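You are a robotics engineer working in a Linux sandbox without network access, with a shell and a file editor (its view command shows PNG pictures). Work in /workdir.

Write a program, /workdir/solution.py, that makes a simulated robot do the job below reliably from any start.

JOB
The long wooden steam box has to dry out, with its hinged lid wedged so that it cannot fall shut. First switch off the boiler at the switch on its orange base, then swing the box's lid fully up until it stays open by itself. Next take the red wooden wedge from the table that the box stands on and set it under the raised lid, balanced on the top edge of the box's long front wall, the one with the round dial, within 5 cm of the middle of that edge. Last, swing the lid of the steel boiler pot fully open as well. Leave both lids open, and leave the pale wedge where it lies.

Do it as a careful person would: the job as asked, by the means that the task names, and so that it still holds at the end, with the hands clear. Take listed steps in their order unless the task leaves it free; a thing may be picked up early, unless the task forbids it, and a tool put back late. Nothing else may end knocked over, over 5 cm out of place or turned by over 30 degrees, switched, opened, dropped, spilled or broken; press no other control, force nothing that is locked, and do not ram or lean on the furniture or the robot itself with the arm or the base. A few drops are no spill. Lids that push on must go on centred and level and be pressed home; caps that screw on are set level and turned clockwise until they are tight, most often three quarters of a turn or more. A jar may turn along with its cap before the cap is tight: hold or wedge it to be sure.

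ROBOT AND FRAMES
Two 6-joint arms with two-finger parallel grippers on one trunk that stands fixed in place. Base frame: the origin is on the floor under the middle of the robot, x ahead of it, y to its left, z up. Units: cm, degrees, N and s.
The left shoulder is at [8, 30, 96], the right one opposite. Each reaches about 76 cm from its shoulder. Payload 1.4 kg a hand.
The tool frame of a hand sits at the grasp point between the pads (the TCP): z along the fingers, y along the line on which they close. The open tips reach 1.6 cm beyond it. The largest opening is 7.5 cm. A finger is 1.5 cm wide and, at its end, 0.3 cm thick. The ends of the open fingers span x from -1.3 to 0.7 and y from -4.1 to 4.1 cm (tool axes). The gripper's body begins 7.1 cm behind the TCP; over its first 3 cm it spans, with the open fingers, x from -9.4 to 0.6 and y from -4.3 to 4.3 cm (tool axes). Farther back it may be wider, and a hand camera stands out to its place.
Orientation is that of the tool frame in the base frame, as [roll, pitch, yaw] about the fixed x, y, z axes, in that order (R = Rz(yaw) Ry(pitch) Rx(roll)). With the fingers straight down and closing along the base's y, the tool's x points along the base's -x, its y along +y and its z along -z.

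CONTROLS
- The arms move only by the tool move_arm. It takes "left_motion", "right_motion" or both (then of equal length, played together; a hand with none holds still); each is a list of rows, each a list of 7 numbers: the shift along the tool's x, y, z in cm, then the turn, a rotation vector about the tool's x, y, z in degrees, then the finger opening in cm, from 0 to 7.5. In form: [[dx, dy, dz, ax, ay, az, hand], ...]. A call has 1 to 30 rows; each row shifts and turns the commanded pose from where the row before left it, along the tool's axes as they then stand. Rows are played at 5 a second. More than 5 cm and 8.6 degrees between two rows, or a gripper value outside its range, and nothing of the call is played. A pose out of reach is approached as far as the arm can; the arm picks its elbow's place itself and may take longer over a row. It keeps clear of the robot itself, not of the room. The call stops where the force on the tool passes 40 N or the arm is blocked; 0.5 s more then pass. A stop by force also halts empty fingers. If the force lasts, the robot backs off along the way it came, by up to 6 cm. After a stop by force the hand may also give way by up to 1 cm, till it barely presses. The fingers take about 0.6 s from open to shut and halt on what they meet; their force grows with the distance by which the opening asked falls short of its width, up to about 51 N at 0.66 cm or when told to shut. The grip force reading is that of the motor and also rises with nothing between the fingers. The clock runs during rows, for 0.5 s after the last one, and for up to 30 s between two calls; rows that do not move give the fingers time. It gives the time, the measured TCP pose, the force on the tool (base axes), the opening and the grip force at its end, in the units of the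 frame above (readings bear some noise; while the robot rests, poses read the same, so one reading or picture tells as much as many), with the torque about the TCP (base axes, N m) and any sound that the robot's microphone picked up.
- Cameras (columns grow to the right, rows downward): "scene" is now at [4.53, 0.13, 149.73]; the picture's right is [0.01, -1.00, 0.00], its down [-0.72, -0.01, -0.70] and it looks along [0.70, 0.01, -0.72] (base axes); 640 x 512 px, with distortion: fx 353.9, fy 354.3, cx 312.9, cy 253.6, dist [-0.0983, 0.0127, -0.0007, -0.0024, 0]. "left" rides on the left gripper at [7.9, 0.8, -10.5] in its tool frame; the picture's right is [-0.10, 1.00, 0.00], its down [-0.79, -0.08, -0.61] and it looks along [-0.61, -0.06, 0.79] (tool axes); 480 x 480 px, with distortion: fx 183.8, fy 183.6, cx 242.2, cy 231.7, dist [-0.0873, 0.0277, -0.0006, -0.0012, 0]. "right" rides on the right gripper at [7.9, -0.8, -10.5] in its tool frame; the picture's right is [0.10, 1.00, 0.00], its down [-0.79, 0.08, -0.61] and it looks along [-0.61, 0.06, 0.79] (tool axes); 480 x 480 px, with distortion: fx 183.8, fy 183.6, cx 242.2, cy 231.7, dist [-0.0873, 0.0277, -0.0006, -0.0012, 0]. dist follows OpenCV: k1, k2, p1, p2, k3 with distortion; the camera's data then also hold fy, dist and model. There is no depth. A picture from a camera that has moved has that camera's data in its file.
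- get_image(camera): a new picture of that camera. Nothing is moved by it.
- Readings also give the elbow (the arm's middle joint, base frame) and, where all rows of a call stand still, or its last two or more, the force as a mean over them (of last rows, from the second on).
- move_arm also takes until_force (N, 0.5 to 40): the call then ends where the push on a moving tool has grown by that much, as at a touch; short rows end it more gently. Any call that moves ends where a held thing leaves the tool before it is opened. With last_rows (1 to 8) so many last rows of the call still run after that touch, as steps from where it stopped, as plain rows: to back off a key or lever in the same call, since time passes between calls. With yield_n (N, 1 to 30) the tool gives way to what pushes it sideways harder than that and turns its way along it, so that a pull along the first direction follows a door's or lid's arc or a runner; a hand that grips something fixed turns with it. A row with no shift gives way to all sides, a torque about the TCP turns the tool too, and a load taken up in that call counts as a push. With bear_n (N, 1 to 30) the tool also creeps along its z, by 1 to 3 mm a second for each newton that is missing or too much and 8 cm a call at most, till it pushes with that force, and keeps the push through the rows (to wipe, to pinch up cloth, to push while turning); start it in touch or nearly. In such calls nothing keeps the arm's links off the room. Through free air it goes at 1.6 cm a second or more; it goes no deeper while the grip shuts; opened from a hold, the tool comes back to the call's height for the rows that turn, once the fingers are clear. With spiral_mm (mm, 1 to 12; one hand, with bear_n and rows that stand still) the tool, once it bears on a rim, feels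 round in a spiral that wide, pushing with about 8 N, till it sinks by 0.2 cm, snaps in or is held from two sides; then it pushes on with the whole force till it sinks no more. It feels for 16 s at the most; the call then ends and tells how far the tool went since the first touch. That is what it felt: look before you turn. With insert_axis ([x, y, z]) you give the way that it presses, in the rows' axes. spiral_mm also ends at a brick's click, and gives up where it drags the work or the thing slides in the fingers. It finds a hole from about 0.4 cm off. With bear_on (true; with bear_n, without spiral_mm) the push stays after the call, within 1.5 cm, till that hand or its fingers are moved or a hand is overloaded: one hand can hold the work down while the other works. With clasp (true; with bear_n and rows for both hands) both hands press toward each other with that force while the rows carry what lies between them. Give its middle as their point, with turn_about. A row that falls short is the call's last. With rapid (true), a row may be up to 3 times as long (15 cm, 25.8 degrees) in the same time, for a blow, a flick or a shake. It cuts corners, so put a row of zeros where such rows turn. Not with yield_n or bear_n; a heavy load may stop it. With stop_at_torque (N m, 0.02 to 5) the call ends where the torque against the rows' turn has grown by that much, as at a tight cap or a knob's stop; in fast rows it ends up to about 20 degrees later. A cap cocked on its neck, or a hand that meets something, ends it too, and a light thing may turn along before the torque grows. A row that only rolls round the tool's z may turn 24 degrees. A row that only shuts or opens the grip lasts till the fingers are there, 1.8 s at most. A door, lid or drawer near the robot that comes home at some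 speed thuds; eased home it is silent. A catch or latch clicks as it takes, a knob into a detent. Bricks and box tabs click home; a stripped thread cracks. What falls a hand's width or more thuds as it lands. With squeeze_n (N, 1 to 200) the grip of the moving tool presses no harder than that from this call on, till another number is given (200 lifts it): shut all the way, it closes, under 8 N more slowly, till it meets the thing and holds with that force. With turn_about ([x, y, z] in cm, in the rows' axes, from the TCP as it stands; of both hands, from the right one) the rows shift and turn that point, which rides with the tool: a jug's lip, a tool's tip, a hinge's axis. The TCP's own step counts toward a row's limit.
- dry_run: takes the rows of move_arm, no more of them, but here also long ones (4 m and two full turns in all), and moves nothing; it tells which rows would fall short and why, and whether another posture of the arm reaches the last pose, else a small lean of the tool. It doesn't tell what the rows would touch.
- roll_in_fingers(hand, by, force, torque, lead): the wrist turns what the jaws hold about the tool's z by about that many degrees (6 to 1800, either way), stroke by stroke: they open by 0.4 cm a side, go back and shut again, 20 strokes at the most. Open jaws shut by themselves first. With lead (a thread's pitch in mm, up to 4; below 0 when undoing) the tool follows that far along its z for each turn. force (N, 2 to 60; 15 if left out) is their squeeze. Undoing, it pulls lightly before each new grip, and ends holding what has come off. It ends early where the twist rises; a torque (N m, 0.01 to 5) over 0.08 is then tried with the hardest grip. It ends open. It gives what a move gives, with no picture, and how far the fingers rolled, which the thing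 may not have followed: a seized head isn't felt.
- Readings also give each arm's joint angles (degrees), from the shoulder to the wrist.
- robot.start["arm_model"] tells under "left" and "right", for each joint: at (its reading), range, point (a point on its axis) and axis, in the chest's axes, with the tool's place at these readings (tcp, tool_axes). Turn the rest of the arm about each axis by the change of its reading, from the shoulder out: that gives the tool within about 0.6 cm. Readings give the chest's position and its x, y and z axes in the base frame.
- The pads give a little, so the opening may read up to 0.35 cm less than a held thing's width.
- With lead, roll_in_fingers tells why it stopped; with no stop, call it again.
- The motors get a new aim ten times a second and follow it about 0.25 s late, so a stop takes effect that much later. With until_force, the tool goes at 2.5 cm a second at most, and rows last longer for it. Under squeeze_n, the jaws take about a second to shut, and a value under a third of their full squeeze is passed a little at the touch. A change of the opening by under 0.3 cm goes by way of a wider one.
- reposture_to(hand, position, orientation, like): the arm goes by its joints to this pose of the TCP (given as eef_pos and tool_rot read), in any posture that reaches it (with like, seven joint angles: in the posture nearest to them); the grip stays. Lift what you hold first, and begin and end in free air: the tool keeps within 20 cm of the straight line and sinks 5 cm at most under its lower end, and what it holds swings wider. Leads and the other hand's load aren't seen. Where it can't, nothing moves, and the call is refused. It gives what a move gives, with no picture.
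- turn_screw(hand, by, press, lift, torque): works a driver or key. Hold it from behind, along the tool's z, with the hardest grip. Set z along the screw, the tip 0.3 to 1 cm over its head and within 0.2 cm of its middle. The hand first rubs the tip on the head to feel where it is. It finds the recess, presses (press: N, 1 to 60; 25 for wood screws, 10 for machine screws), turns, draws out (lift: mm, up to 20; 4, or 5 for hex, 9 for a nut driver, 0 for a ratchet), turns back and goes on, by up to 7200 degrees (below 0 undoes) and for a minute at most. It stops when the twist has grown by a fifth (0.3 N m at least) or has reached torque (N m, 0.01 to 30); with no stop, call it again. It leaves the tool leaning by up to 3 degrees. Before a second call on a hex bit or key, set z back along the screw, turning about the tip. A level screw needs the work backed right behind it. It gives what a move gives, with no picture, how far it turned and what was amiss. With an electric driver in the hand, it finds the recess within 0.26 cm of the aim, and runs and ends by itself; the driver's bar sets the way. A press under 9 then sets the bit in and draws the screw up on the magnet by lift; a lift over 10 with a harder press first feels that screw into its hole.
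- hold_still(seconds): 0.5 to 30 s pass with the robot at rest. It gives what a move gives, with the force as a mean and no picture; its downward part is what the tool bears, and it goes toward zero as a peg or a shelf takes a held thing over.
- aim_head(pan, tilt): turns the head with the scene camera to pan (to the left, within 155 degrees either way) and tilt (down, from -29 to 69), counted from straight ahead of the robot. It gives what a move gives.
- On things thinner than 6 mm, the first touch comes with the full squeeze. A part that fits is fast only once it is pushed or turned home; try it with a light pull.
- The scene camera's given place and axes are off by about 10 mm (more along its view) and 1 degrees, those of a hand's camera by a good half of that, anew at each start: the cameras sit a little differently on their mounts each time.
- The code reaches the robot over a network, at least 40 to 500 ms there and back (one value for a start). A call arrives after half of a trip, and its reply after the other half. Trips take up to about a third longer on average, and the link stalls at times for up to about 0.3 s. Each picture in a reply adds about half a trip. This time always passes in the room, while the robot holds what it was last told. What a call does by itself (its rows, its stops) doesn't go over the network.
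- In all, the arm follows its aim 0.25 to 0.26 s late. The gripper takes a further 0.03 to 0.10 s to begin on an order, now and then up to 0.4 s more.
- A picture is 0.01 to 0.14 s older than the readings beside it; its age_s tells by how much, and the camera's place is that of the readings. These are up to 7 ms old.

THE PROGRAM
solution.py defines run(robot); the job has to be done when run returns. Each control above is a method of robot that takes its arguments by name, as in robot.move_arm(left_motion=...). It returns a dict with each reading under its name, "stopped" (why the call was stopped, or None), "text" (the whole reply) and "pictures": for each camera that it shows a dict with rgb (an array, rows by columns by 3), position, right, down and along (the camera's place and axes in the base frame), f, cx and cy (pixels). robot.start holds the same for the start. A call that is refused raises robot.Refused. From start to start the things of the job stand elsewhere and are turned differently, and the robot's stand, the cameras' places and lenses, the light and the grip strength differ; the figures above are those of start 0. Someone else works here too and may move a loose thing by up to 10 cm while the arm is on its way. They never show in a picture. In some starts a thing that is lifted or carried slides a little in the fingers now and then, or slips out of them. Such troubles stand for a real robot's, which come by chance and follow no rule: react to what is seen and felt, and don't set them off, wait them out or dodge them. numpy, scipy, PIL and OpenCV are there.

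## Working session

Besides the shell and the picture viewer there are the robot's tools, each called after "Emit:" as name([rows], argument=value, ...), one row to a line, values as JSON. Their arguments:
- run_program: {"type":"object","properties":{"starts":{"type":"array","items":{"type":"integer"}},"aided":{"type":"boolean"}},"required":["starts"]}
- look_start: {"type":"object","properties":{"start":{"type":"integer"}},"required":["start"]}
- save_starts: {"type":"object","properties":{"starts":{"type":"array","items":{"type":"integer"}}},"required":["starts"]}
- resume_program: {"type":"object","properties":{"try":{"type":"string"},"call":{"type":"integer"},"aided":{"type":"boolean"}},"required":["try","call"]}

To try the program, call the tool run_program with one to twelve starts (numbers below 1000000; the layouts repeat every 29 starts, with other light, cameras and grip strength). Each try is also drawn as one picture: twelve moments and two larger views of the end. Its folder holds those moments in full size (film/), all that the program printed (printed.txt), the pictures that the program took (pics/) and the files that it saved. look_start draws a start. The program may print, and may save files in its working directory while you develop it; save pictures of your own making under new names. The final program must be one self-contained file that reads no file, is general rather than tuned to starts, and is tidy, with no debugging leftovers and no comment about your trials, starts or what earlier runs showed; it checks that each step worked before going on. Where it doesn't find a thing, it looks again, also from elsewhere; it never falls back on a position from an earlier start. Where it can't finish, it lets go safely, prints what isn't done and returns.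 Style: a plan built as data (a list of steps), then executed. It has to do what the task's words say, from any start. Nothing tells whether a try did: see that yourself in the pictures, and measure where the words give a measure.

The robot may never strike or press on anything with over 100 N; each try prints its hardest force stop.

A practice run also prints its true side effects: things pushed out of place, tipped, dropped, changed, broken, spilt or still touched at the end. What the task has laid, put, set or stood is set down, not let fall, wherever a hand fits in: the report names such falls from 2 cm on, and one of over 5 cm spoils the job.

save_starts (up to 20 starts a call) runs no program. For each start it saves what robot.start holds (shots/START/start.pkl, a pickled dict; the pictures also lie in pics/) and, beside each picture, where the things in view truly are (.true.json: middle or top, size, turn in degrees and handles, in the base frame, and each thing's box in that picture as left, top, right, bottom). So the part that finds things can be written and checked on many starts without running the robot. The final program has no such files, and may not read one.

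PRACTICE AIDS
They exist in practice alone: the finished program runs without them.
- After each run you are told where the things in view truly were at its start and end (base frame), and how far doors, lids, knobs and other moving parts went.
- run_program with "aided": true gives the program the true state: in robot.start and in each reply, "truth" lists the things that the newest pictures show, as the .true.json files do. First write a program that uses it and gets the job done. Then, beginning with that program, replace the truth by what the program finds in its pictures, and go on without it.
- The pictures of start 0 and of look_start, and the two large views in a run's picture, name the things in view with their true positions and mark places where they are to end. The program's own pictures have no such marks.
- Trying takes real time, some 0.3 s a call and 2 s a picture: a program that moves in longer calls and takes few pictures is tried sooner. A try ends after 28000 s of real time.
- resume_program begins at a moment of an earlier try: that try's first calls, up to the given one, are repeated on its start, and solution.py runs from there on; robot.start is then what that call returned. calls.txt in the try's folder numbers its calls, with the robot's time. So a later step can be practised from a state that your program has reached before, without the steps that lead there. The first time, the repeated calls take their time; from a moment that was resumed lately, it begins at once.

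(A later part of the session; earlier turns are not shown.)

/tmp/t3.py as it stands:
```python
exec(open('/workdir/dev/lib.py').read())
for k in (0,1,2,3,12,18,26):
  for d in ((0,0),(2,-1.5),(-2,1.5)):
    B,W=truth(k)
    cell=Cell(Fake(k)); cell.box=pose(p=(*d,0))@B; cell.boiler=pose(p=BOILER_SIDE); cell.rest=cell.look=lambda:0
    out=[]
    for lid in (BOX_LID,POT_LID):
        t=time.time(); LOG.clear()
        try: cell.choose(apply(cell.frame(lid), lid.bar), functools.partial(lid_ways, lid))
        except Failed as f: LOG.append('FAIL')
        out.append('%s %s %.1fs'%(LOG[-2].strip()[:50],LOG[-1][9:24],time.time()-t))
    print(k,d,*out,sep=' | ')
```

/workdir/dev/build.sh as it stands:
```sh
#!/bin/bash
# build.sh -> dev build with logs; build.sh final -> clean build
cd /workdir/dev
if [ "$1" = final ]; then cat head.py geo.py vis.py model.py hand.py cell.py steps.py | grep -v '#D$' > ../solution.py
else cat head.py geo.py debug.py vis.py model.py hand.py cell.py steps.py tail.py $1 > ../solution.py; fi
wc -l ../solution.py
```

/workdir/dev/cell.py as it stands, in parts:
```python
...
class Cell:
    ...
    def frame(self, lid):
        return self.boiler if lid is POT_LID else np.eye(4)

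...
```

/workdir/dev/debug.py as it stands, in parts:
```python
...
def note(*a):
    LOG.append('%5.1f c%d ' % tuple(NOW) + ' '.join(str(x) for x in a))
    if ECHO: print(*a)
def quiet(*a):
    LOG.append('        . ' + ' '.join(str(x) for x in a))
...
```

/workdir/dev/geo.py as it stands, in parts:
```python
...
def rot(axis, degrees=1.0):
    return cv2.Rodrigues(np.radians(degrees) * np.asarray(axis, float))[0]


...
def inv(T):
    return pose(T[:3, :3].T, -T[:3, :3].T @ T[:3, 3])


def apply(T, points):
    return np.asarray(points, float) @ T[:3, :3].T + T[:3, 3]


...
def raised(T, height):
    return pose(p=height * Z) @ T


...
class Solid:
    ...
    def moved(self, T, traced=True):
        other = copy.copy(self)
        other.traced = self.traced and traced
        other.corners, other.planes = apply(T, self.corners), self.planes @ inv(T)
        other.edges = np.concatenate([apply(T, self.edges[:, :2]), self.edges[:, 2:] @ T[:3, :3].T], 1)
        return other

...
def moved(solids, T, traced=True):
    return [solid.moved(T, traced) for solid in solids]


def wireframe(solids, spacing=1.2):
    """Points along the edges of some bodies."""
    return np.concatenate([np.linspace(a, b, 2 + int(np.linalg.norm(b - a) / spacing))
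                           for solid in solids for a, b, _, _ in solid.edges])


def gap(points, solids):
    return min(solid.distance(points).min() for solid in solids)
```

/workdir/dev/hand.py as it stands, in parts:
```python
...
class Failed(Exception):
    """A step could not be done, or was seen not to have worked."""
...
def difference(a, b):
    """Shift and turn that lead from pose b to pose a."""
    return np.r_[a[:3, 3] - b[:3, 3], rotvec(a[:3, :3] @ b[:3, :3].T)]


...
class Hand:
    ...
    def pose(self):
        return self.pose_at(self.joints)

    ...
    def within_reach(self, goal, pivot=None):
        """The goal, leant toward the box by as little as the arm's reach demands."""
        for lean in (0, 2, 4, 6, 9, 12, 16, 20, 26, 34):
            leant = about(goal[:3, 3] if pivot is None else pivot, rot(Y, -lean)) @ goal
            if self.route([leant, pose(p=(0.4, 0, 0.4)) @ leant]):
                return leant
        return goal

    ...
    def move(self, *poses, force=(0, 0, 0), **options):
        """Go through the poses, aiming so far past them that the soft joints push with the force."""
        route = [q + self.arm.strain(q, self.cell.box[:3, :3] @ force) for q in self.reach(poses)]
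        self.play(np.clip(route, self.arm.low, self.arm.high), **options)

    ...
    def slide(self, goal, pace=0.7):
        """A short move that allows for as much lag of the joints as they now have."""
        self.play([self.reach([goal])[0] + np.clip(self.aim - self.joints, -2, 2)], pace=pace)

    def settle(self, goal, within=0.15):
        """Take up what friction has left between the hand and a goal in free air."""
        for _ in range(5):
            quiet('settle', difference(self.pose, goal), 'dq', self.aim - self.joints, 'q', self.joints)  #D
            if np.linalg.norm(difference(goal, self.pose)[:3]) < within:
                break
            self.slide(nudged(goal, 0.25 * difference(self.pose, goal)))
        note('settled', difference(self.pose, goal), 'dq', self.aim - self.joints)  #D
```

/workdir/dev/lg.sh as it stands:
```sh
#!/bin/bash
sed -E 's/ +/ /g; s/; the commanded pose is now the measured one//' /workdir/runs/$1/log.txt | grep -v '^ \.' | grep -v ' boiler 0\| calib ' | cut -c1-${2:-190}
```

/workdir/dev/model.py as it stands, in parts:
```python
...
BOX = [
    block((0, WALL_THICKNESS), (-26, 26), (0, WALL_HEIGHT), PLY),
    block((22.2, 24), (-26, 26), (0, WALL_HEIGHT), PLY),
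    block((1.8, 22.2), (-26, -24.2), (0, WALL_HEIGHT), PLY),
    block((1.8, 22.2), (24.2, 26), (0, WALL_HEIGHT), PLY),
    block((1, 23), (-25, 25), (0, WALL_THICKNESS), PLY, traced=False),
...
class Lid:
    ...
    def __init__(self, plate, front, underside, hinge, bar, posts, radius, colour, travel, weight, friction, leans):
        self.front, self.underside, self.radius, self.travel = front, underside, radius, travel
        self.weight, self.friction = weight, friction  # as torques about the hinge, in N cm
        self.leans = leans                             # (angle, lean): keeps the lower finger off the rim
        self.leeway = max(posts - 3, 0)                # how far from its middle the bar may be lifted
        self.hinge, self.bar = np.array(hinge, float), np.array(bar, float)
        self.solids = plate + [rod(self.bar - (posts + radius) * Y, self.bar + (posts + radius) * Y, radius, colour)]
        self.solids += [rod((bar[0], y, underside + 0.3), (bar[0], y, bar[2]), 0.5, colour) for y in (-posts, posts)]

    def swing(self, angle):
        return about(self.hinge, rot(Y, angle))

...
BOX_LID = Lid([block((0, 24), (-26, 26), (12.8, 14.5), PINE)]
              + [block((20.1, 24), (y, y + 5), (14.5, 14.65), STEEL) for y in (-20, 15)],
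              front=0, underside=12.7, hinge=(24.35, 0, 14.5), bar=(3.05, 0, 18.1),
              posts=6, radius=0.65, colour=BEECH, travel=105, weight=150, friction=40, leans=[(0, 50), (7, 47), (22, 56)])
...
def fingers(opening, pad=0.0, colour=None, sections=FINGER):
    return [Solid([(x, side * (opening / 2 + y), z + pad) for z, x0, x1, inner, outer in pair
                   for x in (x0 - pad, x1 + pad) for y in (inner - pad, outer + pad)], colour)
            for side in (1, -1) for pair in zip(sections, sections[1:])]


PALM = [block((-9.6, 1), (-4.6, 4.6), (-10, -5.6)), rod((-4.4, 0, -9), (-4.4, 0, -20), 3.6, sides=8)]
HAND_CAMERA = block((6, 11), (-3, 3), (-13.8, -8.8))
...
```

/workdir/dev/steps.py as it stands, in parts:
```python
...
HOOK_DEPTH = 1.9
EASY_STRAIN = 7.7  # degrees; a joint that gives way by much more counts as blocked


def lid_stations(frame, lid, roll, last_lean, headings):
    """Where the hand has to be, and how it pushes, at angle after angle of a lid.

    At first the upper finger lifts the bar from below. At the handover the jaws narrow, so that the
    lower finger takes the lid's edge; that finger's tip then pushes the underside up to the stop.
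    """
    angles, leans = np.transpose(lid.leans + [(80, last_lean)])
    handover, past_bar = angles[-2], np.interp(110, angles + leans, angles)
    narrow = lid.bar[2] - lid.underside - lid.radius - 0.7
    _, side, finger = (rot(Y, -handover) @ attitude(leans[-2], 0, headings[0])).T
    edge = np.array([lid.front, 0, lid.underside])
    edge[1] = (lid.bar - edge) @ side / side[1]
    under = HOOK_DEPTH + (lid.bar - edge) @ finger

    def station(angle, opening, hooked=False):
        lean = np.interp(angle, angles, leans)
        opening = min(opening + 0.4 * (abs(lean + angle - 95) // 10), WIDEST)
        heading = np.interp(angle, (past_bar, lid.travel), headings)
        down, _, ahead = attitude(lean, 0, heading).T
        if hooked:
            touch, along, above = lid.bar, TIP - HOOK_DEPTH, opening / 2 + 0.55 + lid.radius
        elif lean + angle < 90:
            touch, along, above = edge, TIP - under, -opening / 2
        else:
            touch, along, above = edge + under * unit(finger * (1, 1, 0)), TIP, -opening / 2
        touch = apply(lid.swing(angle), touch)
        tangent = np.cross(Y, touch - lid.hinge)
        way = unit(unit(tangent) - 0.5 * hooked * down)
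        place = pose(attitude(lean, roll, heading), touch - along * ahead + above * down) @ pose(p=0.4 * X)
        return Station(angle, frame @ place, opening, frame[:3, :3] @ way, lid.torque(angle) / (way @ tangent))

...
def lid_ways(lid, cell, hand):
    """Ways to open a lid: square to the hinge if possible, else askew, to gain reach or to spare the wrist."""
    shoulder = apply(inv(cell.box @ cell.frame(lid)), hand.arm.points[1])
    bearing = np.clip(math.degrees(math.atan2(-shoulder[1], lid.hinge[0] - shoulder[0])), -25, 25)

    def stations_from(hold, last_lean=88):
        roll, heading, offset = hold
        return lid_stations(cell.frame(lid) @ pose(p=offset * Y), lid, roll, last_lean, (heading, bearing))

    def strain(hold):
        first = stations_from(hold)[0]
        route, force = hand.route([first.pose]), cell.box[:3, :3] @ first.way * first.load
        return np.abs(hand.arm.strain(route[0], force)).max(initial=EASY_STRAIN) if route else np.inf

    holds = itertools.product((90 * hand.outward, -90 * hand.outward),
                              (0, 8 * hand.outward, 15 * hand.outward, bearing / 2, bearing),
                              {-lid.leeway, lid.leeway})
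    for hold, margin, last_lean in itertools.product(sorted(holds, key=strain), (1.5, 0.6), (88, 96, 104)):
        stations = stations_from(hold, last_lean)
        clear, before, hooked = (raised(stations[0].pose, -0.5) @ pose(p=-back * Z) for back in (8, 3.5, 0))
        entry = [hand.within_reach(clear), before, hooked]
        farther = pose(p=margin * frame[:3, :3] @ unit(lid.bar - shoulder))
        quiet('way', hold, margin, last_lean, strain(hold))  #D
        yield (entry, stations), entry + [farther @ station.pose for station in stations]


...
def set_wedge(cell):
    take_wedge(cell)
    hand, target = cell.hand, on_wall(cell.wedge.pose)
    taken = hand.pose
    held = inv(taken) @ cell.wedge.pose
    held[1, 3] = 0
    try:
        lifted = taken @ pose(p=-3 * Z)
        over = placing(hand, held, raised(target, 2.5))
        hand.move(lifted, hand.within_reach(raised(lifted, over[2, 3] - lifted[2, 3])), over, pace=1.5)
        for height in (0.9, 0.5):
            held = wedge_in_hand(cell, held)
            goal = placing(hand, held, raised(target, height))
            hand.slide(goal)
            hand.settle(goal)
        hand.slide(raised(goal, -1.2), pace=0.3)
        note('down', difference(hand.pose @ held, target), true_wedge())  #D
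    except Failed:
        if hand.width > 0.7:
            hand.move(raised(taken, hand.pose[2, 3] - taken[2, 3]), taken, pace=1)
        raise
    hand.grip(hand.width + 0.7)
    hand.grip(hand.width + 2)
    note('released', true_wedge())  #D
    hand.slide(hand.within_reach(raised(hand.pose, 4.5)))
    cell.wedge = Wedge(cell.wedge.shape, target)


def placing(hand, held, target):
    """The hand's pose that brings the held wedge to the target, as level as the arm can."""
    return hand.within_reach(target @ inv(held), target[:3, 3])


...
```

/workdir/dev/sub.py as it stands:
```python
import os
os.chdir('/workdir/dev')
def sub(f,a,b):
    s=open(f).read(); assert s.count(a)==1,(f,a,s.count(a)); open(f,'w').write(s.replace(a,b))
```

```bash
cd /workdir/dev && python3 - <<'EOF'
from sub import *
sub('steps.py',"margin * frame[:3, :3] @","margin * cell.frame(lid)[:3, :3] @")
sub('steps.py',"for hold, margin, last_lean in itertools.product(sorted(holds, key=strain), (1.5, 0.6), (88, 96, 104)):","for margin, hold, last_lean in itertools.product((1.5, 0.4), sorted(holds, key=strain), (88, 96, 104)):")
sub('steps.py',"quiet('way', hold, margin, last_lean, strain(hold))","quiet('way', np.array([*hold, margin, last_lean, strain(hold)]).round(1))")
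EOF
python3 /tmp/t3.py
```

```text
0 | (0, 0) | . way [90.  15.  -3.   1.5 88.   7.7] chose left 1 [  0.3s | . way [-90.    0.    0.    1.5  88.    7.7] chose right 1 [ 0.1s
0 | (2, -1.5) | . way [ 90.   15.   -3.    1.5 104.    7.7] chose left 3 [  0.4s | . way [-90.    0.    0.    1.5  88.    7.7] chose right 1 [ 0.2s
0 | (-2, 1.5) | . way [90.  15.  -3.   1.5 88.   7.7] chose left 1 [  0.3s | . way [-90.    0.    0.    1.5  88.    7.7] chose right 1 [ 0.2s
1 | (0, 0) | . way [90.   0.  -3.   1.5 88.   7.7] chose left 1 [  0.3s | . way [-90.    0.    0.    1.5  88.    7.7] chose right 1 [ 0.2s
1 | (2, -1.5) | . way [90.   0.  -3.   1.5 88.   7.7] chose left 1 [  0.3s | . way [-90.    0.    0.    1.5  88.    7.7] chose right 1 [ 0.2s
1 | (-2, 1.5) | . way [90.   0.  -3.   1.5 88.   7.7] chose left 1 [  0.3s | . way [-90.    0.    0.    1.5  88.    7.7] chose right 1 [ 0.2s
2 | (0, 0) | . way [90.   8.  -3.   1.5 96.   7.7] chose left 2 [  0.4s | . way [-90.    0.    0.    1.5  88.    7.7] chose right 1 [ 0.2s
2 | (2, -1.5) | . way [90.  15.   3.   1.5 96.   7.7] chose left 5 [  0.6s | . way [-90.    0.    0.    1.5  88.    7.7] chose right 1 [ 0.2s
2 | (-2, 1.5) | . way [90.   8.  -3.   1.5 88.   7.7] chose left 1 [  0.2s | . way [-90.    0.    0.    1.5  88.    7.7] chose right 1 [ 0.2s
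3 | (0, 0) | . way [90.   0.  -3.   1.5 88.   7.7] chose left 1 [  0.3s | . way [-90.    0.    0.    1.5  88.    7.7] chose right 1 [ 0.2s
3 | (2, -1.5) | . way [90.   8.   3.   1.5 88.   7.7] chose left 1 [  0.3s | . way [-90.    0.    0.    1.5  88.    7.7] chose right 1 [ 0.2s
3 | (-2, 1.5) | . way [90.   0.  -3.   1.5 88.   7.7] chose left 1 [  0.4s | . way [-90.    0.    0.    1.5  88.    7.7] chose right 1 [ 0.2s
12 | (0, 0) | . way [90.  15.  -3.   1.5 88.   7.7] chose left 1 [  0.3s | . way [-90.    0.    0.    1.5  88.    7.7] chose right 1 [ 0.2s
12 | (2, -1.5) | . way [90.  15.  -3.   1.5 96.   7.7] chose left 2 [  0.4s | . way [-90.    0.    0.    1.5  88.    7.7] chose right 1 [ 0.2s
12 | (-2, 1.5) | . way [90.  15.  -3.   1.5 88.   7.7] chose left 1 [  0.3s | . way [-90.    0.    0.    1.5  88.    7.7] chose right 1 [ 0.2s
18 | (0, 0) | . way [90.   8.  -3.   1.5 88.   7.7] chose left 1 [- 0.3s | . way [ 90.  -25.    0.    1.5  88.    7.7] chose left 4 [  0.4s
18 | (2, -1.5) | . way [90.   8.  -3.   1.5 88.   7.7] chose left 1 [- 0.3s | . way [-90.  -25.    0.    1.5  88.    7.7] chose left 7 [  0.6s
18 | (-2, 1.5) | . way [90.  15.  -3.   1.5 88.   7.7] chose left 1 [- 0.3s | . way [ 90.  -25.    0.    1.5  88.    7.7] chose left 7 [  0.5s
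26 | (0, 0) | . way [ 90.    8.    3.    1.5 104.    7.7] chose left 6 [  0.7s | . way [-90.    0.    0.    1.5  88.    7.7] chose right 1 [ 0.2s
26 | (2, -1.5) | . way [ 90.  -15.   -3.    0.4 104.    inf]  27.2s | . way [-90.    0.    0.    1.5  88.    7.7] chose right 1 [ 0.1s
26 | (-2, 1.5) | . way [90.   0.  -3.   1.5 96.   7.7] chose left 2 [  0.3s | . way [-90.    0.    0.    1.5  88.    7.7] chose right 1 [ 0.1s
```

```bash
cd /workdir/dev && python3 - <<'EOF'
from sub import *
sub('steps.py',"def lid_stations(frame, lid, roll, last_lean, headings):","def lid_stations(frame, lid, roll, headings, last_lean, drift):")
sub('steps.py',"""then pushes the underside up to the stop.
""","""then pushes the underside up to the stop,
    drifting along it by `drift` cm on the way.
""")
sub('steps.py',"""        touch = apply(lid.swing(angle), touch)
""","""        touch = apply(lid.swing(angle), touch + np.interp(angle, (70, lid.travel), (0, drift)) * Y)
""")
sub('steps.py',"""    def stations_from(hold, last_lean=88):""","""    def stations_from(hold, last_lean=88, drift=0):""")
sub('steps.py',"roll, last_lean, (heading, bearing))","roll, (heading, bearing), last_lean, drift)")
sub('steps.py',"""        first = stations_from(hold)[0]
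        route, force = hand.route([first.pose]), cell.box[:3, :3] @ first.way * first.load
""","""        station = stations_from(hold)[4]
        route, force = hand.route([station.pose]), cell.box[:3, :3] @ station.way * station.load
""")
sub('steps.py',"""    for margin, hold, last_lean in itertools.product((1.5, 0.4), sorted(holds, key=strain), (88, 96, 104)):
        stations = stations_from(hold, last_lean)
""","""    endings = (88, 0), (96, 0), (104, 0), (104, math.copysign(3 * lid.leeway, shoulder[1]))
    for margin, hold, ending in itertools.product((1.5, 0.4), sorted(holds, key=strain), endings):
        stations = stations_from(hold, *ending)
""")
sub('steps.py',"margin, last_lean, strain(hold)","margin, *ending, strain(hold)")
sub('steps.py',"EASY_STRAIN = 7.7","EASY_STRAIN = 7.8")
EOF
python3 /tmp/t3.py
```

```text
0 | (0, 0) | . way [90.  15.  -3.   1.5 88.   0.   7.8] chose left 1 [  0.3s | . way [-90.    0.    0.    1.5  88.    0.    7.8] chose right 1 [ 0.1s
0 | (2, -1.5) | . way [ 90.   15.   -3.    1.5 104.    0.    7.8] chose left 3 [  0.3s | . way [-90.    0.    0.    1.5  88.    0.    7.8] chose right 1 [ 0.1s
0 | (-2, 1.5) | . way [90.  15.  -3.   1.5 88.   0.   7.8] chose left 1 [  0.2s | . way [-90.    0.    0.    1.5  88.    0.    7.8] chose right 1 [ 0.1s
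1 | (0, 0) | . way [90.   0.  -3.   1.5 88.   0.   7.8] chose left 1 [  0.3s | . way [-90.    0.    0.    1.5  88.    0.    7.8] chose right 1 [ 0.2s
1 | (2, -1.5) | . way [90.   0.  -3.   1.5 88.   0.   7.8] chose left 1 [  0.2s | . way [-90.    0.    0.    1.5  88.    0.    7.8] chose right 1 [ 0.1s
1 | (-2, 1.5) | . way [90.   0.  -3.   1.5 88.   0.   7.8] chose left 1 [  0.2s | . way [-90.    0.    0.    1.5  88.    0.    7.8] chose right 1 [ 0.1s
2 | (0, 0) | . way [90.   8.  -3.   1.5 96.   0.   7.8] chose left 2 [  0.3s | . way [-90.    0.    0.    1.5  88.    0.    7.8] chose right 1 [ 0.1s
2 | (2, -1.5) | . way [ 90.    8.   -3.    1.5 104.    9.    7.8] chose left 4 [  0.4s | . way [-90.    0.    0.    1.5  88.    0.    7.8] chose right 1 [ 0.1s
2 | (-2, 1.5) | . way [90.   8.  -3.   1.5 88.   0.   7.8] chose left 1 [  0.2s | . way [-90.    0.    0.    1.5  88.    0.    7.8] chose right 1 [ 0.1s
3 | (0, 0) | . way [90.   8.  -3.   1.5 88.   0.   7.8] chose left 1 [  0.3s | . way [-90.    0.    0.    1.5  88.    0.    7.8] chose right 1 [ 0.2s
3 | (2, -1.5) | . way [90.   8.  -3.   1.5 88.   0.   7.8] chose left 1 [  0.3s | . way [-90.    0.    0.    1.5  88.    0.    7.8] chose right 1 [ 0.2s
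3 | (-2, 1.5) | . way [90.   8.  -3.   1.5 88.   0.   7.8] chose left 1 [  0.3s | . way [-90.    0.    0.    1.5  88.    0.    7.8] chose right 1 [ 0.2s
12 | (0, 0) | . way [90.  15.  -3.   1.5 88.   0.   8.3] chose left 1 [  0.2s | . way [-90.    0.    0.    1.5  88.    0.    7.8] chose right 1 [ 0.2s
12 | (2, -1.5) | . way [90.  15.  -3.   1.5 96.   0.   8.2] chose left 2 [  0.3s | . way [-90.    0.    0.    1.5  88.    0.    7.8] chose right 1 [ 0.2s
12 | (-2, 1.5) | . way [90.  15.  -3.   1.5 88.   0.   8.4] chose left 1 [  0.2s | . way [-90.    0.    0.    1.5  88.    0.    7.8] chose right 1 [ 0.2s
18 | (0, 0) | . way [90.  15.  -3.   1.5 88.   0.   7.8] chose left 1 [- 0.2s | . way [ 90.  -25.    0.    1.5  88.    0.    7.8] chose left 1 [  0.3s
18 | (2, -1.5) | . way [90.   8.  -3.   1.5 88.   0.   7.8] chose left 1 [- 0.3s | . way [-90.  -25.    0.    1.5  88.    0.    7.8] chose left 5 [  0.5s
18 | (-2, 1.5) | . way [90.  15.  -3.   1.5 88.   0.   7.8] chose left 1 [- 0.2s | . way [ 90.  -25.    0.    1.5  88.    0.    7.8] chose left 5 [  0.4s
26 | (0, 0) | . way [ 90.    0.   -3.    1.5 104.    9.    7.8] chose left 4 [  0.4s | . way [-90.    0.    0.    1.5  88.    0.    7.8] chose right 1 [ 0.2s
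26 | (2, -1.5) | . way [ 90.    8.    3.    1.5 104.    9.    7.8] chose left 8 [  0.8s | . way [-90.    0.    0.    1.5  88.    0.    7.8] chose right 1 [ 0.2s
26 | (-2, 1.5) | . way [90.   0.  -3.   1.5 96.   0.   7.8] chose left 2 [  0.4s | . way [-90.    0.    0.    1.5  88.    0.    7.8] chose right 1 [ 0.2s
```

```bash
cd /workdir/dev && cat > /tmp/t4.py <<'EOF'
exec(open('/workdir/dev/lib.py').read())
lid=BOX_LID
for h in (0,15):
    print('heading',h)
    for s in lid_stations(pose(p=-3*Y),lid,90,(h,-6),88,0)[:14]:
        F=fingers(s.opening); parts={'A':wireframe(F[:3],.1),'B':wireframe(F[3:],.1),'body':wireframe(PALM+[HAND_CAMERA],.3)}
        L=moved(lid.solids,lid.swing(s.angle)); obs={'wall':BOX[:1]+BOX[7:8],'plate':L[:1],'bar':L[3:4],'post':L[4:]}
        print('%3.0f %.1f'%(s.angle,s.opening),' | '.join(n+' '+' '.join('%s %4.1f'%(o,min(9.9,gap(apply(s.pose,p),obs[o]))) for o in obs) for n,p in parts.items()))
EOF
python3 /tmp/t4.py
```

```text
heading 0
  0 7.5 A wall  3.4 plate  1.5 bar -0.0 post  1.1 | B wall  1.1 plate  1.9 bar  7.8 post  4.5 | body wall  4.7 plate  3.8 bar  4.7 post  3.7
  4 7.5 A wall  5.0 plate  1.5 bar -0.0 post  1.1 | B wall  1.0 plate  1.8 bar  7.8 post  4.3 | body wall  5.3 plate  3.7 bar  4.7 post  3.8
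  9 7.5 A wall  6.6 plate  1.6 bar -0.0 post  1.1 | B wall  0.8 plate  1.8 bar  7.9 post  3.7 | body wall  5.9 plate  3.5 bar  4.7 post  4.1
 13 7.5 A wall  8.2 plate  1.7 bar -0.0 post  1.1 | B wall  2.1 plate  1.9 bar  7.8 post  3.2 | body wall  6.2 plate  3.2 bar  4.6 post  4.3
 18 7.5 A wall  9.7 plate  1.9 bar -0.0 post  1.2 | B wall  3.4 plate  2.1 bar  7.8 post  3.0 | body wall  7.3 plate  2.8 bar  4.7 post  4.5
 22 7.5 A wall  9.9 plate  2.1 bar -0.0 post  1.2 | B wall  4.7 plate  2.4 bar  7.9 post  3.0 | body wall  8.3 plate  2.6 bar  4.7 post  4.7
 22 4.5 A wall  9.9 plate  1.8 bar  0.2 post  1.2 | B wall  7.0 plate -0.0 bar  5.1 post  1.8 | body wall  9.3 plate  2.6 bar  4.7 post  4.4
 27 4.1 A wall  9.9 plate  2.0 bar  0.4 post  1.6 | B wall  9.2 plate -0.0 bar  4.8 post  1.7 | body wall  9.9 plate  3.1 bar  5.4 post  5.4
 32 4.1 A wall  9.9 plate  1.8 bar  0.4 post  1.9 | B wall  9.9 plate  0.1 bar  4.7 post  1.7 | body wall  9.9 plate  3.2 bar  6.1 post  5.7
 37 4.1 A wall  9.9 plate  1.2 bar  0.5 post  2.1 | B wall  9.9 plate  0.1 bar  4.8 post  1.7 | body wall  9.9 plate  3.0 bar  7.0 post  5.2
 43 4.5 A wall  9.9 plate  1.1 bar  0.6 post  2.4 | B wall  9.9 plate  0.1 bar  4.8 post  1.6 | body wall  9.9 plate  2.9 bar  7.6 post  5.0
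 43 7.5 A wall  9.9 plate  3.5 bar  1.8 post  2.9 | B wall  9.9 plate  0.1 bar  4.8 post  1.6 | body wall  9.9 plate  2.9 bar  7.6 post  5.2
 50 7.5 A wall  9.9 plate  2.9 bar  2.6 post  3.7 | B wall  9.9 plate  0.1 bar  4.8 post  1.6 | body wall  9.9 plate  3.0 bar  8.6 post  4.7
 56 7.5 A wall  9.9 plate  2.5 bar  3.6 post  4.6 | B wall  9.9 plate  0.1 bar  4.8 post  1.6 | body wall  9.9 plate  3.2 bar  9.4 post  5.7
heading 15
  0 7.5 A wall  3.4 plate  1.5 bar -0.3 post  0.6 | B wall  0.9 plate  1.7 bar  7.4 post  3.8 | body wall  3.2 plate  2.4 bar  3.4 post  3.1
  4 7.5 A wall  5.0 plate  1.5 bar -0.3 post  0.6 | B wall  0.8 plate  1.6 bar  7.3 post  3.5 | body wall  4.0 plate  2.3 bar  3.4 post  3.1
  9 7.5 A wall  6.6 plate  1.5 bar -0.3 post  0.6 | B wall  0.8 plate  1.5 bar  7.3 post  3.0 | body wall  5.2 plate  2.0 bar  3.4 post  3.3
 13 7.5 A wall  8.2 plate  1.6 bar -0.3 post  0.6 | B wall  2.1 plate  1.5 bar  7.5 post  2.7 | body wall  6.2 plate  1.6 bar  3.4 post  3.6
 18 7.5 A wall  9.7 plate  1.8 bar -0.3 post  0.6 | B wall  3.4 plate  1.6 bar  7.4 post  2.5 | body wall  7.3 plate  1.2 bar  3.3 post  3.8
 22 7.5 A wall  9.9 plate  1.9 bar -0.2 post  0.7 | B wall  4.7 plate  1.7 bar  7.4 post  2.6 | body wall  8.3 plate  0.8 bar  3.3 post  4.0
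 22 4.5 A wall  9.9 plate  1.6 bar  0.1 post  0.7 | B wall  6.9 plate -0.3 bar  4.8 post  0.9 | body wall  9.2 plate  0.8 bar  3.6 post  3.8
 27 4.1 A wall  9.9 plate  1.8 bar  0.4 post  1.1 | B wall  9.1 plate -0.3 bar  4.7 post  0.9 | body wall  9.9 plate  1.0 bar  4.2 post  4.8
 32 4.1 A wall  9.9 plate  1.7 bar  0.3 post  1.5 | B wall  9.9 plate -0.1 bar  4.6 post  0.8 | body wall  9.9 plate  1.0 bar  4.8 post  5.2
 37 4.1 A wall  9.9 plate  1.1 bar  0.5 post  1.7 | B wall  9.9 plate  0.1 bar  4.7 post  0.9 | body wall  9.9 plate  1.0 bar  5.4 post  4.8
 43 4.5 A wall  9.9 plate  1.0 bar  0.6 post  2.1 | B wall  9.9 plate  0.1 bar  4.8 post  0.9 | body wall  9.9 plate  1.0 bar  5.9 post  4.4
 43 7.5 A wall  9.9 plate  3.4 bar  1.8 post  3.1 | B wall  9.9 plate  0.1 bar  4.8 post  0.9 | body wall  9.9 plate  1.0 bar  6.6 post  4.8
 50 7.5 A wall  9.9 plate  2.8 bar  2.6 post  3.7 | B wall  9.9 plate  0.1 bar  4.8 post  0.9 | body wall  9.9 plate  1.4 bar  6.8 post  4.2
 56 7.5 A wall  9.9 plate  2.5 bar  3.6 post  4.6 | B wall  9.9 plate  0.1 bar  4.8 post  1.0 | body wall  9.9 plate  2.0 bar  7.7 post  4.8
```

```bash
cd /workdir/dev && python3 - <<'EOF'
from sub import *
sub('model.py',"max(posts - 3, 0)                #","max(posts - 3.5, 0)              #")
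sub('steps.py',"math.copysign(3 * lid.leeway, shoulder[1])","math.copysign(3.5 * lid.leeway, shoulder[1])")
sub('hand.py',"np.clip(self.aim - self.joints, -2, 2)","np.clip(self.aim - self.joints, -3, 3)")
sub('hand.py',"""        note('settled', difference(self.pose, goal), 'dq', self.aim - self.joints)  #D
""","""        note('settled', difference(self.pose, goal), 'dq', self.aim - self.joints)  #D
        if np.linalg.norm(difference(goal, self.pose)[:3]) > 0.8:
            raise Failed(f"the {self.side} hand does not get to where it is aimed")
""")
sub('steps.py',"""    held = inv(taken) @ cell.wedge.pose
    held[1, 3] = 0
    try:
        lifted = taken @ pose(p=-3 * Z)
        over = placing(hand, held, raised(target, 2.5))
        hand.move(lifted, hand.within_reach(raised(lifted, over[2, 3] - lifted[2, 3])), over, pace=1.5)
""","""    held = inv(taken) @ cell.wedge.pose
    askew = np.degrees(np.cross(held[:3, 0], Y)) * np.sign(held[1, 0])
    held = pose(rot(askew / 2) @ held[:3, :3], held[:3, 3] * (1, 0, 1))  # the pads centre it and half right it
    try:
        lifted = taken @ pose(p=-3 * Z)
        across, over = (placing(hand, held, pose(p=(0, y, 2.5)) @ target)
                        for y in (np.clip(cell.wedge.pose[1, 3], -21, 21), 0))
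        hand.move(lifted, hand.within_reach(raised(lifted, over[2, 3] - lifted[2, 3])), across, over, pace=1.5)
""")
EOF
./build.sh; ./lg.sh 009_start9 230 | grep '!!\|settled' | head -12
```

```text
1288 ../solution.py
 16.8 c3 settled [-0.03 0.07 0.07 -0.11 0.01 -0.12] dq [-0.3 0.42 -0.37 -0.29 -0.58 -0.17]
 19.6 c4 !! click None
 39.9 c10 settled [-0.16 0.02 -0.03 0.11 0.41 0.1 ] dq [-0.15 0.55 -0.01 -1.1 0.02 -0.42]
 44.5 c12 settled [ 0.01 -0.12 0.1 0.04 -0.15 -0.07] dq [-0.32 0.52 -0.01 -0.91 -0.34 -0.3 ]
 57.0 c20 !! None stopped in row 3 (left hand): the held thing left the tool
112.6 c48 settled [ 0.25 0.09 -0.05 0.3 -0.61 0.22] dq [-0.4 1.13 0.71 1.69 0.87 -1.44]
120.2 c54 settled [ 0.03 -0.01 -0.11 -0.03 -0.04 -0.11] dq [-0.7 0.97 1.51 2.09 1.12 -1.41]
127.7 c57 !! None stopped in row 11 (left hand): the held thing left the tool
143.8 c63 settled [-0.04 0.01 -0.01 0.21 0.22 0.08] dq [ 0. 0.07 -0.3 -0.6 -0.33 -0.04]
146.7 c65 settled [ 0.1 0.01 -0.01 0.11 -0.31 -0.12] dq [-0.01 -0.08 0.11 -0.33 -0.38 -0.13]
153.8 c68 !! None stopped in row 7 (left hand): the held thing left the tool
173.4 c78 settled [-0.01 -0.09 -0.01 -0.02 0.02 0.02] dq [ 0.2 -0.04 -0.12 0.84 0.02 0.05]
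```

Emit:
run_program(starts=[12,26,17], aided=true)

```text
start 12: the program ran to its end; ended at 171 s after 128 calls; force stops 0; side effects: none; picture: runs/012_start12/film.png
truly, at the start (base frame, cm): steam boiler switch middle [47.9, -18.0, 77.9], turned to 50.0 degrees (shut 0.0, open 50.0); steam box lid middle [62.9, 23.0, 86.0], turned to -0.0 degrees (shut 0.0, open 105.0); padauk wedge middle [46.2, 30.2, 73.5], turned 0.0 degrees; boiler lid middle [62.7, -18.0, 94.7], turned to -0.0 degrees (shut 0.0, open 110.0); pine wedge middle [46.5, -10.8, 73.5], turned 0.0 degrees
truly, at the end (base frame, cm): steam boiler switch middle [48.0, -18.0, 76.3], turned to 0.1 degrees (shut 0.0, open 50.0); steam box lid middle [77.7, 23.0, 99.1], turned to 105.0 degrees (shut 0.0, open 105.0); padauk wedge middle [52.0, 21.9, 86.1], turned 0.0 degrees; boiler lid middle [74.6, -18.0, 102.7], turned to 110.0 degrees (shut 0.0, open 110.0); pine wedge middle [46.5, -10.8, 73.5], turned 0.0 degrees
truly, parts that move: steam boiler switch turns from 0 (shut) to 50 (open) degrees: 50 at the start, 0.1 to 50 on the way, 0.1 at the end; steam box lid turns from 0 (shut) to 105 (open) degrees: -0 at the start, -0 to 105 on the way, 105 at the end; boiler lid turns from 0 (shut) to 110 (open) degrees: -0 at the start, -0 to 110 on the way, 110 at the end

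start 26: the program ran to its end; ended at 140 s after 105 calls; force stops 2, the hardest at 40 N; side effects: none; picture: runs/012_start26/film.png
truly, at the start (base frame, cm): steam boiler switch middle [47.9, -38.0, 77.9], turned to 50.0 degrees (shut 0.0, open 50.0); steam box lid middle [62.9, 3.0, 86.0], turned to -0.0 degrees (shut 0.0, open 105.0); padauk wedge middle [48.5, 20.0, 73.5], turned 0.0 degrees; boiler lid middle [62.7, -38.0, 94.7], turned to -0.0 degrees (shut 0.0, open 110.0); pine wedge middle [48.8, -21.0, 73.5], turned 0.0 degrees
truly, at the end (base frame, cm): steam boiler switch middle [48.0, -38.0, 76.3], turned to 0.1 degrees (shut 0.0, open 50.0); steam box lid middle [77.7, 3.0, 99.1], turned to 105.0 degrees (shut 0.0, open 105.0); padauk wedge middle [48.5, 20.0, 73.5], turned 0.0 degrees; boiler lid middle [62.7, -38.0, 94.7], turned to -0.0 degrees (shut 0.0, open 110.0); pine wedge middle [48.8, -21.0, 73.5], turned 0.0 degrees
truly, parts that move: steam boiler switch turns from 0 (shut) to 50 (open) degrees: 50 at the start, 0.1 to 50 on the way, 0.1 at the end; steam box lid turns from 0 (shut) to 105 (open) degrees: -0 at the start, -0 to 105 on the way, 105 at the end; boiler lid turns from 0 (shut) to 110 (open) degrees: -0 at the start, -0 to -0 on the way, -0 at the end
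Trying to swing the box's lid fully up: stopped in row 4 (left hand): the force on the tool passed its limit at 40 N (the readings are from after the stop); the commanded pose is now the measured one.
Trying to swing the box's lid fully up: stopped in row 6 (left hand): the force on the tool passed its limit at 40 N (the readings are from after the stop); the commanded pose is now the measured one.
Trying to swing the box's lid fully up: the left hand does not get to where it is aimed.
Trying to swing the box's lid fully up: the left hand does not get to where it is aimed.
Trying to take a last look: no camera shows how the switch stands.
Done, but not seen to hold at the end: switch off the boiler.
Not done: swing the box's lid fully up.
Not done: set the red wedge on the box's front wall.
Not done: swing the pot's lid fully open.

start 17: the program ran to its end; ended at 172 s after 130 calls; force stops 0; side effects: none; picture: runs/012_start17/film.png
truly, at the start (base frame, cm): steam boiler switch middle [47.9, -28.0, 77.9], turned to 50.0 degrees (shut 0.0, open 50.0); steam box lid middle [62.9, 13.0, 86.0], turned to -0.0 degrees (shut 0.0, open 105.0); padauk wedge middle [46.2, 36.5, 73.5], turned 0.0 degrees; boiler lid middle [62.7, -28.0, 94.7], turned to -0.0 degrees (shut 0.0, open 110.0); pine wedge middle [46.5, -4.5, 73.5], turned 0.0 degrees
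truly, at the end (base frame, cm): steam boiler switch middle [48.0, -28.0, 76.3], turned to 0.1 degrees (shut 0.0, open 50.0); steam box lid middle [77.7, 13.0, 99.1], turned to 105.0 degrees (shut 0.0, open 105.0); padauk wedge middle [52.0, 11.7, 86.1], turned 0.0 degrees; boiler lid middle [74.6, -28.0, 102.7], turned to 110.0 degrees (shut 0.0, open 110.0); pine wedge middle [46.5, -4.5, 73.5], turned 0.0 degrees
truly, parts that move: steam boiler switch turns from 0 (shut) to 50 (open) degrees: 50 at the start, 0.1 to 50 on the way, 0.1 at the end; steam box lid turns from 0 (shut) to 105 (open) degrees: -0 at the start, -0 to 105 on the way, 105 at the end; boiler lid turns from 0 (shut) to 110 (open) degrees: -0 at the start, -0 to 110 on the way, 110 at the end
```

```bash
cd /workdir/dev && ./lg.sh 012_start26 170 | grep -v 'travel\| look ' | sed -n 4,70p; for s in 12 17; do ./lg.sh 012_start$s | grep 'press\|!!'; done
```

```text
 0.0 c0 chose right 1 [-18. 3. 135. -27. 77. -13.] [-16. 26. 142. -8. 79. -11.]
 13.6 c4 settled [ 0.12 0.05 0.08 -0.08 -0.18 0.04] dq [ 0.21 0.46 -0.13 -0.26 0.01 0.14]
 15.2 c5 press 2.4 0 [ 0.31 -0.09 2.87 -0.15 -0.66 -0.13] 50.0 [-0.8, 0.5, 3.9]
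 16.7 c6 press 1.6 1 [ 0.1 -0.19 1.85 -0.07 -0.37 -0.34] 40.9 [-3.2, 3.1, 2.6]
 17.6 c7 press 1.2 1 [ 0.01 -0.13 1.47 -0.07 -0.07 -0.31] 33.6 [0.1, 0.6, 2.1]
 18.4 c8 press 0.8 1 [ 0. -0.05 1.04 -0.07 -0.07 -0.21] 25.3 [0.0, -0.1, 2.7]
 19.2 c9 !! click None
 19.2 c9 press 0.4 1 [-0.2 -0.08 0.37 0.11 0.61 -0.31] 0.1 [1.5, -0.2, 1.9]
 22.6 c11 switch -27 0.71
 22.6 c11 == swing the box's lid fully up
 22.6 c11 chose left 4 [ 18. 30. 45. -47. 87. -90.] [ 52. 65. 99. 18. 130. -46.]
 35.3 c15 settled [-0.03 0.04 -0.02 0.06 0.12 0.23] dq [-0.02 0.46 -0.25 -0.58 -0.14 -0.4 ]
 36.8 c16 settled [-0.05 0.09 0.07 0.24 0.11 0.81] dq [-0.11 0.63 -0.33 -0.52 -0.18 -0.46]
 40.0 c17 lid 0 0.0 -0.0 F 8.9 lag -0.3 [ 0.3 0. 0.2 0.3 -1.1 0.7] 7.44 [-1.1, -1.6, -8.9]
 41.0 c18 lid 4 1.6 -0.0 F 8.7 lag 0.6 [ 0.1 0.1 -0.7 0.7 -0.6 0.3] 7.44 [-4.7, 0.8, -11.3]
 42.2 c19 lid 9 6.0 -0.0 F 9.0 lag 0.6 [-0. 0.2 -0.7 1. -0.1 0.6] 7.43 [-9.1, 4.5, -9.8]
 43.4 c20 lid 13 9.7 -0.0 F 9.3 lag 0.8 [-0.3 0.2 -0.8 0.7 0.4 0.9] 7.43 [-5.6, -0.5, -8.2]
 44.5 c21 lid 18 16.3 -0.0 F 9.7 lag -0.0 [-0. 0.2 0.1 0.4 -0.8 1.1] 7.44 [-8.8, 2.6, -7.5]
 45.5 c22 lid 22 21.6 -0.0 F 9.5 lag -0.3 [ 0.1 0.2 0.3 0.4 -1.2 1.1] 7.44 [-6.6, 1.7, -7.8]
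 46.3 c23 lid 22 22.5 -0.0 F 8.3 lag -0.8 [ 0.2 0.1 0.8 0.3 -2.1 1.2] 4.49 [-6.8, 3.8, -8.7]
 47.3 c24 lid 26 25.3 -0.0 F 7.5 lag -0.2 [ 0.1 0. 0.2 0.4 -0.7 1. ] 4.12 [-2.9, -2.7, -5.5]
 48.4 c25 lid 31 28.7 -0.0 F 8.4 lag 0.2 [-0. 0. -0.2 0.6 0.2 0.6] 4.16 [-0.1, -3.0, -7.1]
 49.4 c26 lid 35 33.0 -0.0 F 8.2 lag 0.2 [ 0. 0.1 -0.2 0.2 0.2 0.7] 4.16 [3.7, -7.4, -5.2]
 50.4 c27 lid 40 36.9 -0.0 F 8.0 lag 0.4 [-0.1 0.1 -0.4 0.4 0.6 0.7] 4.52 [-7.2, 0.7, -6.2]
 51.4 c28 lid 40 38.2 -0.0 F 8.3 lag 0.0 [ 0.1 0. -0.1 0. -0.3 0.3] 7.5 [-9.6, 7.1, -9.7]
 52.5 c29 lid 47 45.8 -0.0 F 7.7 lag -0.0 [ 0.1 -0. -0. 0.2 -0.1 0.6] 7.5 [1.2, -5.1, -3.9]
 53.7 c30 lid 54 52.9 -0.0 F 6.9 lag 0.1 [-0. -0. -0.1 -0.2 0.7 0.2] 7.5 [-1.2, -1.8, -2.1]
 55.0 c31 lid 61 60.0 -0.0 F 6.2 lag 0.2 [-0.1 0.1 -0.2 0.2 0.9 0. ] 7.5 [-7.4, 2.1, -0.8]
 56.2 c32 lid 69 67.7 -0.0 F 5.5 lag 0.2 [-0.2 -0. -0. 0.2 1. -0.1] 7.5 [-9.7, 3.8, -3.0]
 57.4 c33 lid 76 74.6 -0.0 F 4.7 lag 0.4 [-0.4 -0.9 -0. 0.3 0.9 -1.9] 7.5 [-5.0, 0.4, 0.5]
 58.7 c34 lid 83 82.4 -0.0 F 4.1 lag 0.3 [-0.3 -1.1 0.1 0.1 0.6 -2.4] 7.5 [-4.5, 0.5, 2.4]
 60.1 c35 lid 90 89.8 -0.0 F 3.4 lag 0.4 [-0.4 -0.9 0.2 0.1 0.1 -1.8] 7.5 [-10.4, 4.5, 0.7]
 61.5 c36 lid 98 97.7 -0.0 F 2.7 lag 0.3 [-0.3 -0.6 0.1 0.2 0.4 -0.9] 7.5 [-6.7, 2.0, -0.3]
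 62.9 c37 lid 105 105.0 -0.0 F 2.0 lag 0.3 [-0.4 -0.8 -0.1 0.4 0.8 -0.7] 7.46 [-19.8, 5.7, 0.2]
 64.1 c38 !! None stopped in row 4 (left hand): the force on the tool passed its limit at 40 N (the readings are from after the stop)
 64.1 c38 FAILED swing the box's lid fully up stopped in row 4 (left hand): the force on the tool passed its limit at 40 N (the readings are from after the stop)
 65.5 c39 == swing the box's lid fully up
 65.5 c39 chose left 4 [ 18. 30. 47. -49. 87. -89.] [ 52. 64. 100. 16. 130. -45.]
 75.9 c42 settled [-0.17 0.04 -0.05 0.21 -0.4 -0.63] dq [-0.26 1.69 -2.71 2.05 0.01 1.4 ]
 82.1 c46 settled [ 0.05 0.01 0.18 0.07 -0.2 -0.21] dq [-0.02 1.9 -1.87 1.66 0.23 1.59]
 84.6 c47 lid 0 105.0 -0.0 F 8.9 lag -1.6 [ 0.7 -0.1 1.4 -0.5 -3.3 0.1] 7.52 [-7.2, 2.7, -5.1]
 85.6 c48 lid 4 105.0 -0.0 F 7.8 lag -3.8 [ 1.6 -0.3 3.4 -2.3 -6.3 0.3] 7.52 [0.8, -0.3, -3.3]
 86.4 c49 lid 9 105.0 -0.0 F 6.3 lag -4.3 [ 1.8 -0.4 3.9 -2.9 -8.1 0.5] 7.52 [-0.2, -0.6, -2.7]
 87.2 c50 lid 13 105.0 -0.0 F 4.8 lag -3.1 [ 1.3 -0.3 2.8 -2.5 -5.7 0.3] 7.52 [-3.8, 3.6, -2.2]
 88.0 c51 lid 18 105.0 -0.0 F 3.2 lag -1.8 [ 0.6 -0.3 1.8 -1.5 -3.7 -0.3] 7.52 [-2.0, 2.8, -0.6]
 88.7 c52 lid 22 105.0 -0.0 F 1.7 lag -0.8 [ 0.1 0. 0.8 -0.7 -1.6 -0.5] 7.52 [0.1, -0.9, -1.6]
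 89.5 c53 lid 22 105.0 -0.0 F 0.2 lag -0.6 [-0.2 0. 0.7 -0.5 -1.4 -0.6] 4.38 [-1.3, -1.1, -1.3]
 90.5 c54 lid 26 105.0 -0.0 F 0.0 lag 0.3 [-0.2 -0.2 -0.3 -0.2 0.1 -1.3] 4.08 [3.1, -4.0, 0.4]
 91.8 c55 lid 31 105.0 -0.0 F 1.3 lag -0.3 [ 0. -0.2 0.3 -0.4 -1. -0.9] 4.08 [1.6, -2.7, -1.0]
 92.8 c56 lid 35 105.0 -0.0 F 0.7 lag 0.1 [-0.2 -0.2 0. -0.2 -0.3 -1.2] 4.08 [2.3, -3.4, 0.5]
 93.8 c57 lid 40 105.0 -0.0 F 0.5 lag 0.0 [-0.2 -0.2 0.1 -0.1 -0.4 -1.1] 4.38 [1.7, -2.1, -0.9]
 94.8 c58 lid 40 105.0 -0.0 F 0.5 lag -0.0 [-0.1 -0. 0.1 -0.3 -0.7 -0.8] 7.52 [4.2, -5.3, -1.8]
 95.9 c59 lid 47 105.0 -0.0 F 0.0 lag 0.3 [-0.1 -0.3 -0.3 0.4 0.2 -0.7] 7.52 [1.9, -1.9, 1.0]
 97.3 c60 lid 54 105.0 -0.0 F 0.0 lag 0.1 [-0.3 -0.3 0.2 -0.1 -0.3 -1. ] 7.52 [5.1, -4.7, 1.2]
 98.7 c61 lid 61 105.0 -0.0 F 0.0 lag -0.1 [-0.5 -0. 1. -0.5 -0.6 -0.8] 7.52 [-3.7, 1.0, 0.7]
100.0 c62 lid 69 105.0 -0.0 F 0.0 lag 0.3 [-0.6 -0. 0.6 -0.2 -0.2 -0.7] 7.52 [-5.2, 3.5, 0.4]
101.4 c63 lid 76 105.0 -0.0 F 0.0 lag 0.3 [-0.5 -0.2 0.6 -0.2 -0.3 -0.8] 7.52 [-5.1, 1.9, 0.6]
102.8 c64 lid 83 105.0 -0.0 F 0.0 lag 0.3 [-0.4 -0.1 0.7 0.1 -0.5 -0.9] 7.52 [-5.3, 2.8, -0.1]
104.2 c65 lid 90 105.0 -0.0 F 0.0 lag 0.4 [-0.5 -0.2 1.1 -0.1 -1.4 -0.4] 7.52 [-11.9, 4.1, -0.3]
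105.5 c66 lid 98 105.0 -0.0 F 0.0 lag 0.5 [-0.4 -0.3 1.2 -0.3 -1. -0.5] 7.52 [-1.1, -0.9, -0.6]
106.9 c67 lid 105 105.0 -0.0 F 0.0 lag 1.0 [-0.7 -0.8 1.6 -0.4 -1.2 -0.7] 7.49 [-24.3, 5.8, -0.2]
108.6 c68 !! None stopped in row 6 (left hand): the force on the tool passed its limit at 40 N (the readings are from after the stop)
108.6 c68 FAILED swing the box's lid fully up stopped in row 6 (left hand): the force on the tool passed its limit at 40 N (the readings are from after the stop)
110.2 c69 == swing the box's lid fully up
110.2 c69 chose left 4 [ 18. 30. 45. -46. 86. -89.] [ 52. 65. 99. 19. 128. -45.]
122.8 c76 settled [-1.22 1.44 -1.18 1.87 1.8 0.2 ] dq [-0.63 3.93 -6.01 1.92 2.79 2.57]
122.8 c76 FAILED swing the box's lid fully up the left hand does not get to where it is aimed
 16.5 c4 press 2.4 0 [ 0.23 0.12 2.9 0.22 -0.28 -0.22] 50.0 [-1.1, 0.9, 3.1]
 17.8 c5 press 1.6 1 [-0.03 0.02 1.77 0.01 0.09 -0.14] 37.5 [0.0, 1.1, 2.1]
 18.8 c6 press 1.2 1 [-0.07 0.17 1.43 0.12 -0.01 -0.01] 30.0 [0.1, 0.0, 5.7]
 19.6 c7 !! click None
 19.6 c7 press 0.8 1 [-0.22 0.04 0.77 -0.09 0.55 -0.11] 0.1 [1.1, 1.0, 0.8]
 15.2 c4 press 2.4 0 [ 0.29 0.11 3.01 0.01 -0.63 0.07] 50.0 [-0.3, 0.4, 1.6]
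 16.6 c5 press 1.6 1 [-0.01 0.12 1.81 0.03 -0.03 0.15] 36.7 [0.1, 0.2, 3.6]
 17.6 c6 press 1.2 1 [-0.09 0.05 1.35 0.01 0.26 0.05] 26.1 [-2.2, 1.1, 2.9]
 18.5 c7 !! click None
 18.5 c7 press 0.8 1 [-0.36 0.03 0.49 -0.07 1.26 0.05] 0.1 [0.0, 1.1, 2.3]
```

```bash
cd /workdir/dev && python3 - <<'EOF'
import re,numpy as np
np.set_printoptions(precision=2,suppress=True)
for s in (12,26,17):
    A=[]
    for l in open(f'/workdir/runs/012_start{s}/log.txt'):
        if '!!' in l and 'stopped' in l: break
        if '. lead' in l: A.append([float(x) for x in re.findall(r'-?\d+\.\d*',l.split('lead')[1])])
    A=np.array(A); a,b=A[:,:6],A[:,6:]
    print(s,len(A),'maxlead',np.abs(a).max(0),'bias',(a-b).mean(0),'sd',(a-b).std(0),'slope',np.array([np.polyfit(b[:,i],a[:,i],1)[0] for i in range(6)]))
EOF
```

```text
12 100 maxlead [ 0.99  3.64  3.14 10.32  3.41  2.28] bias [-0.15  0.2   0.04  1.23  0.3   0.16] sd [0.41 0.72 0.77 4.64 2.15 0.89] slope [0.19 0.91 0.65 0.26 0.2  0.12]
26 37 maxlead [1.39 4.05 2.89 8.59 3.87 3.18] bias [-0.16 -0.16 -0.   -0.16  0.09 -0.09] sd [0.56 0.52 0.69 3.74 2.84 0.79] slope [0.48 1.05 0.64 0.48 0.24 0.63]
17 100 maxlead [1.27 3.27 3.24 9.88 4.28 2.47] bias [-0.1   0.21  0.05  0.85  0.4   0.13] sd [0.34 0.82 0.66 5.56 1.72 0.98] slope [0.56 0.81 0.69 0.17 0.31 0.17]
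```

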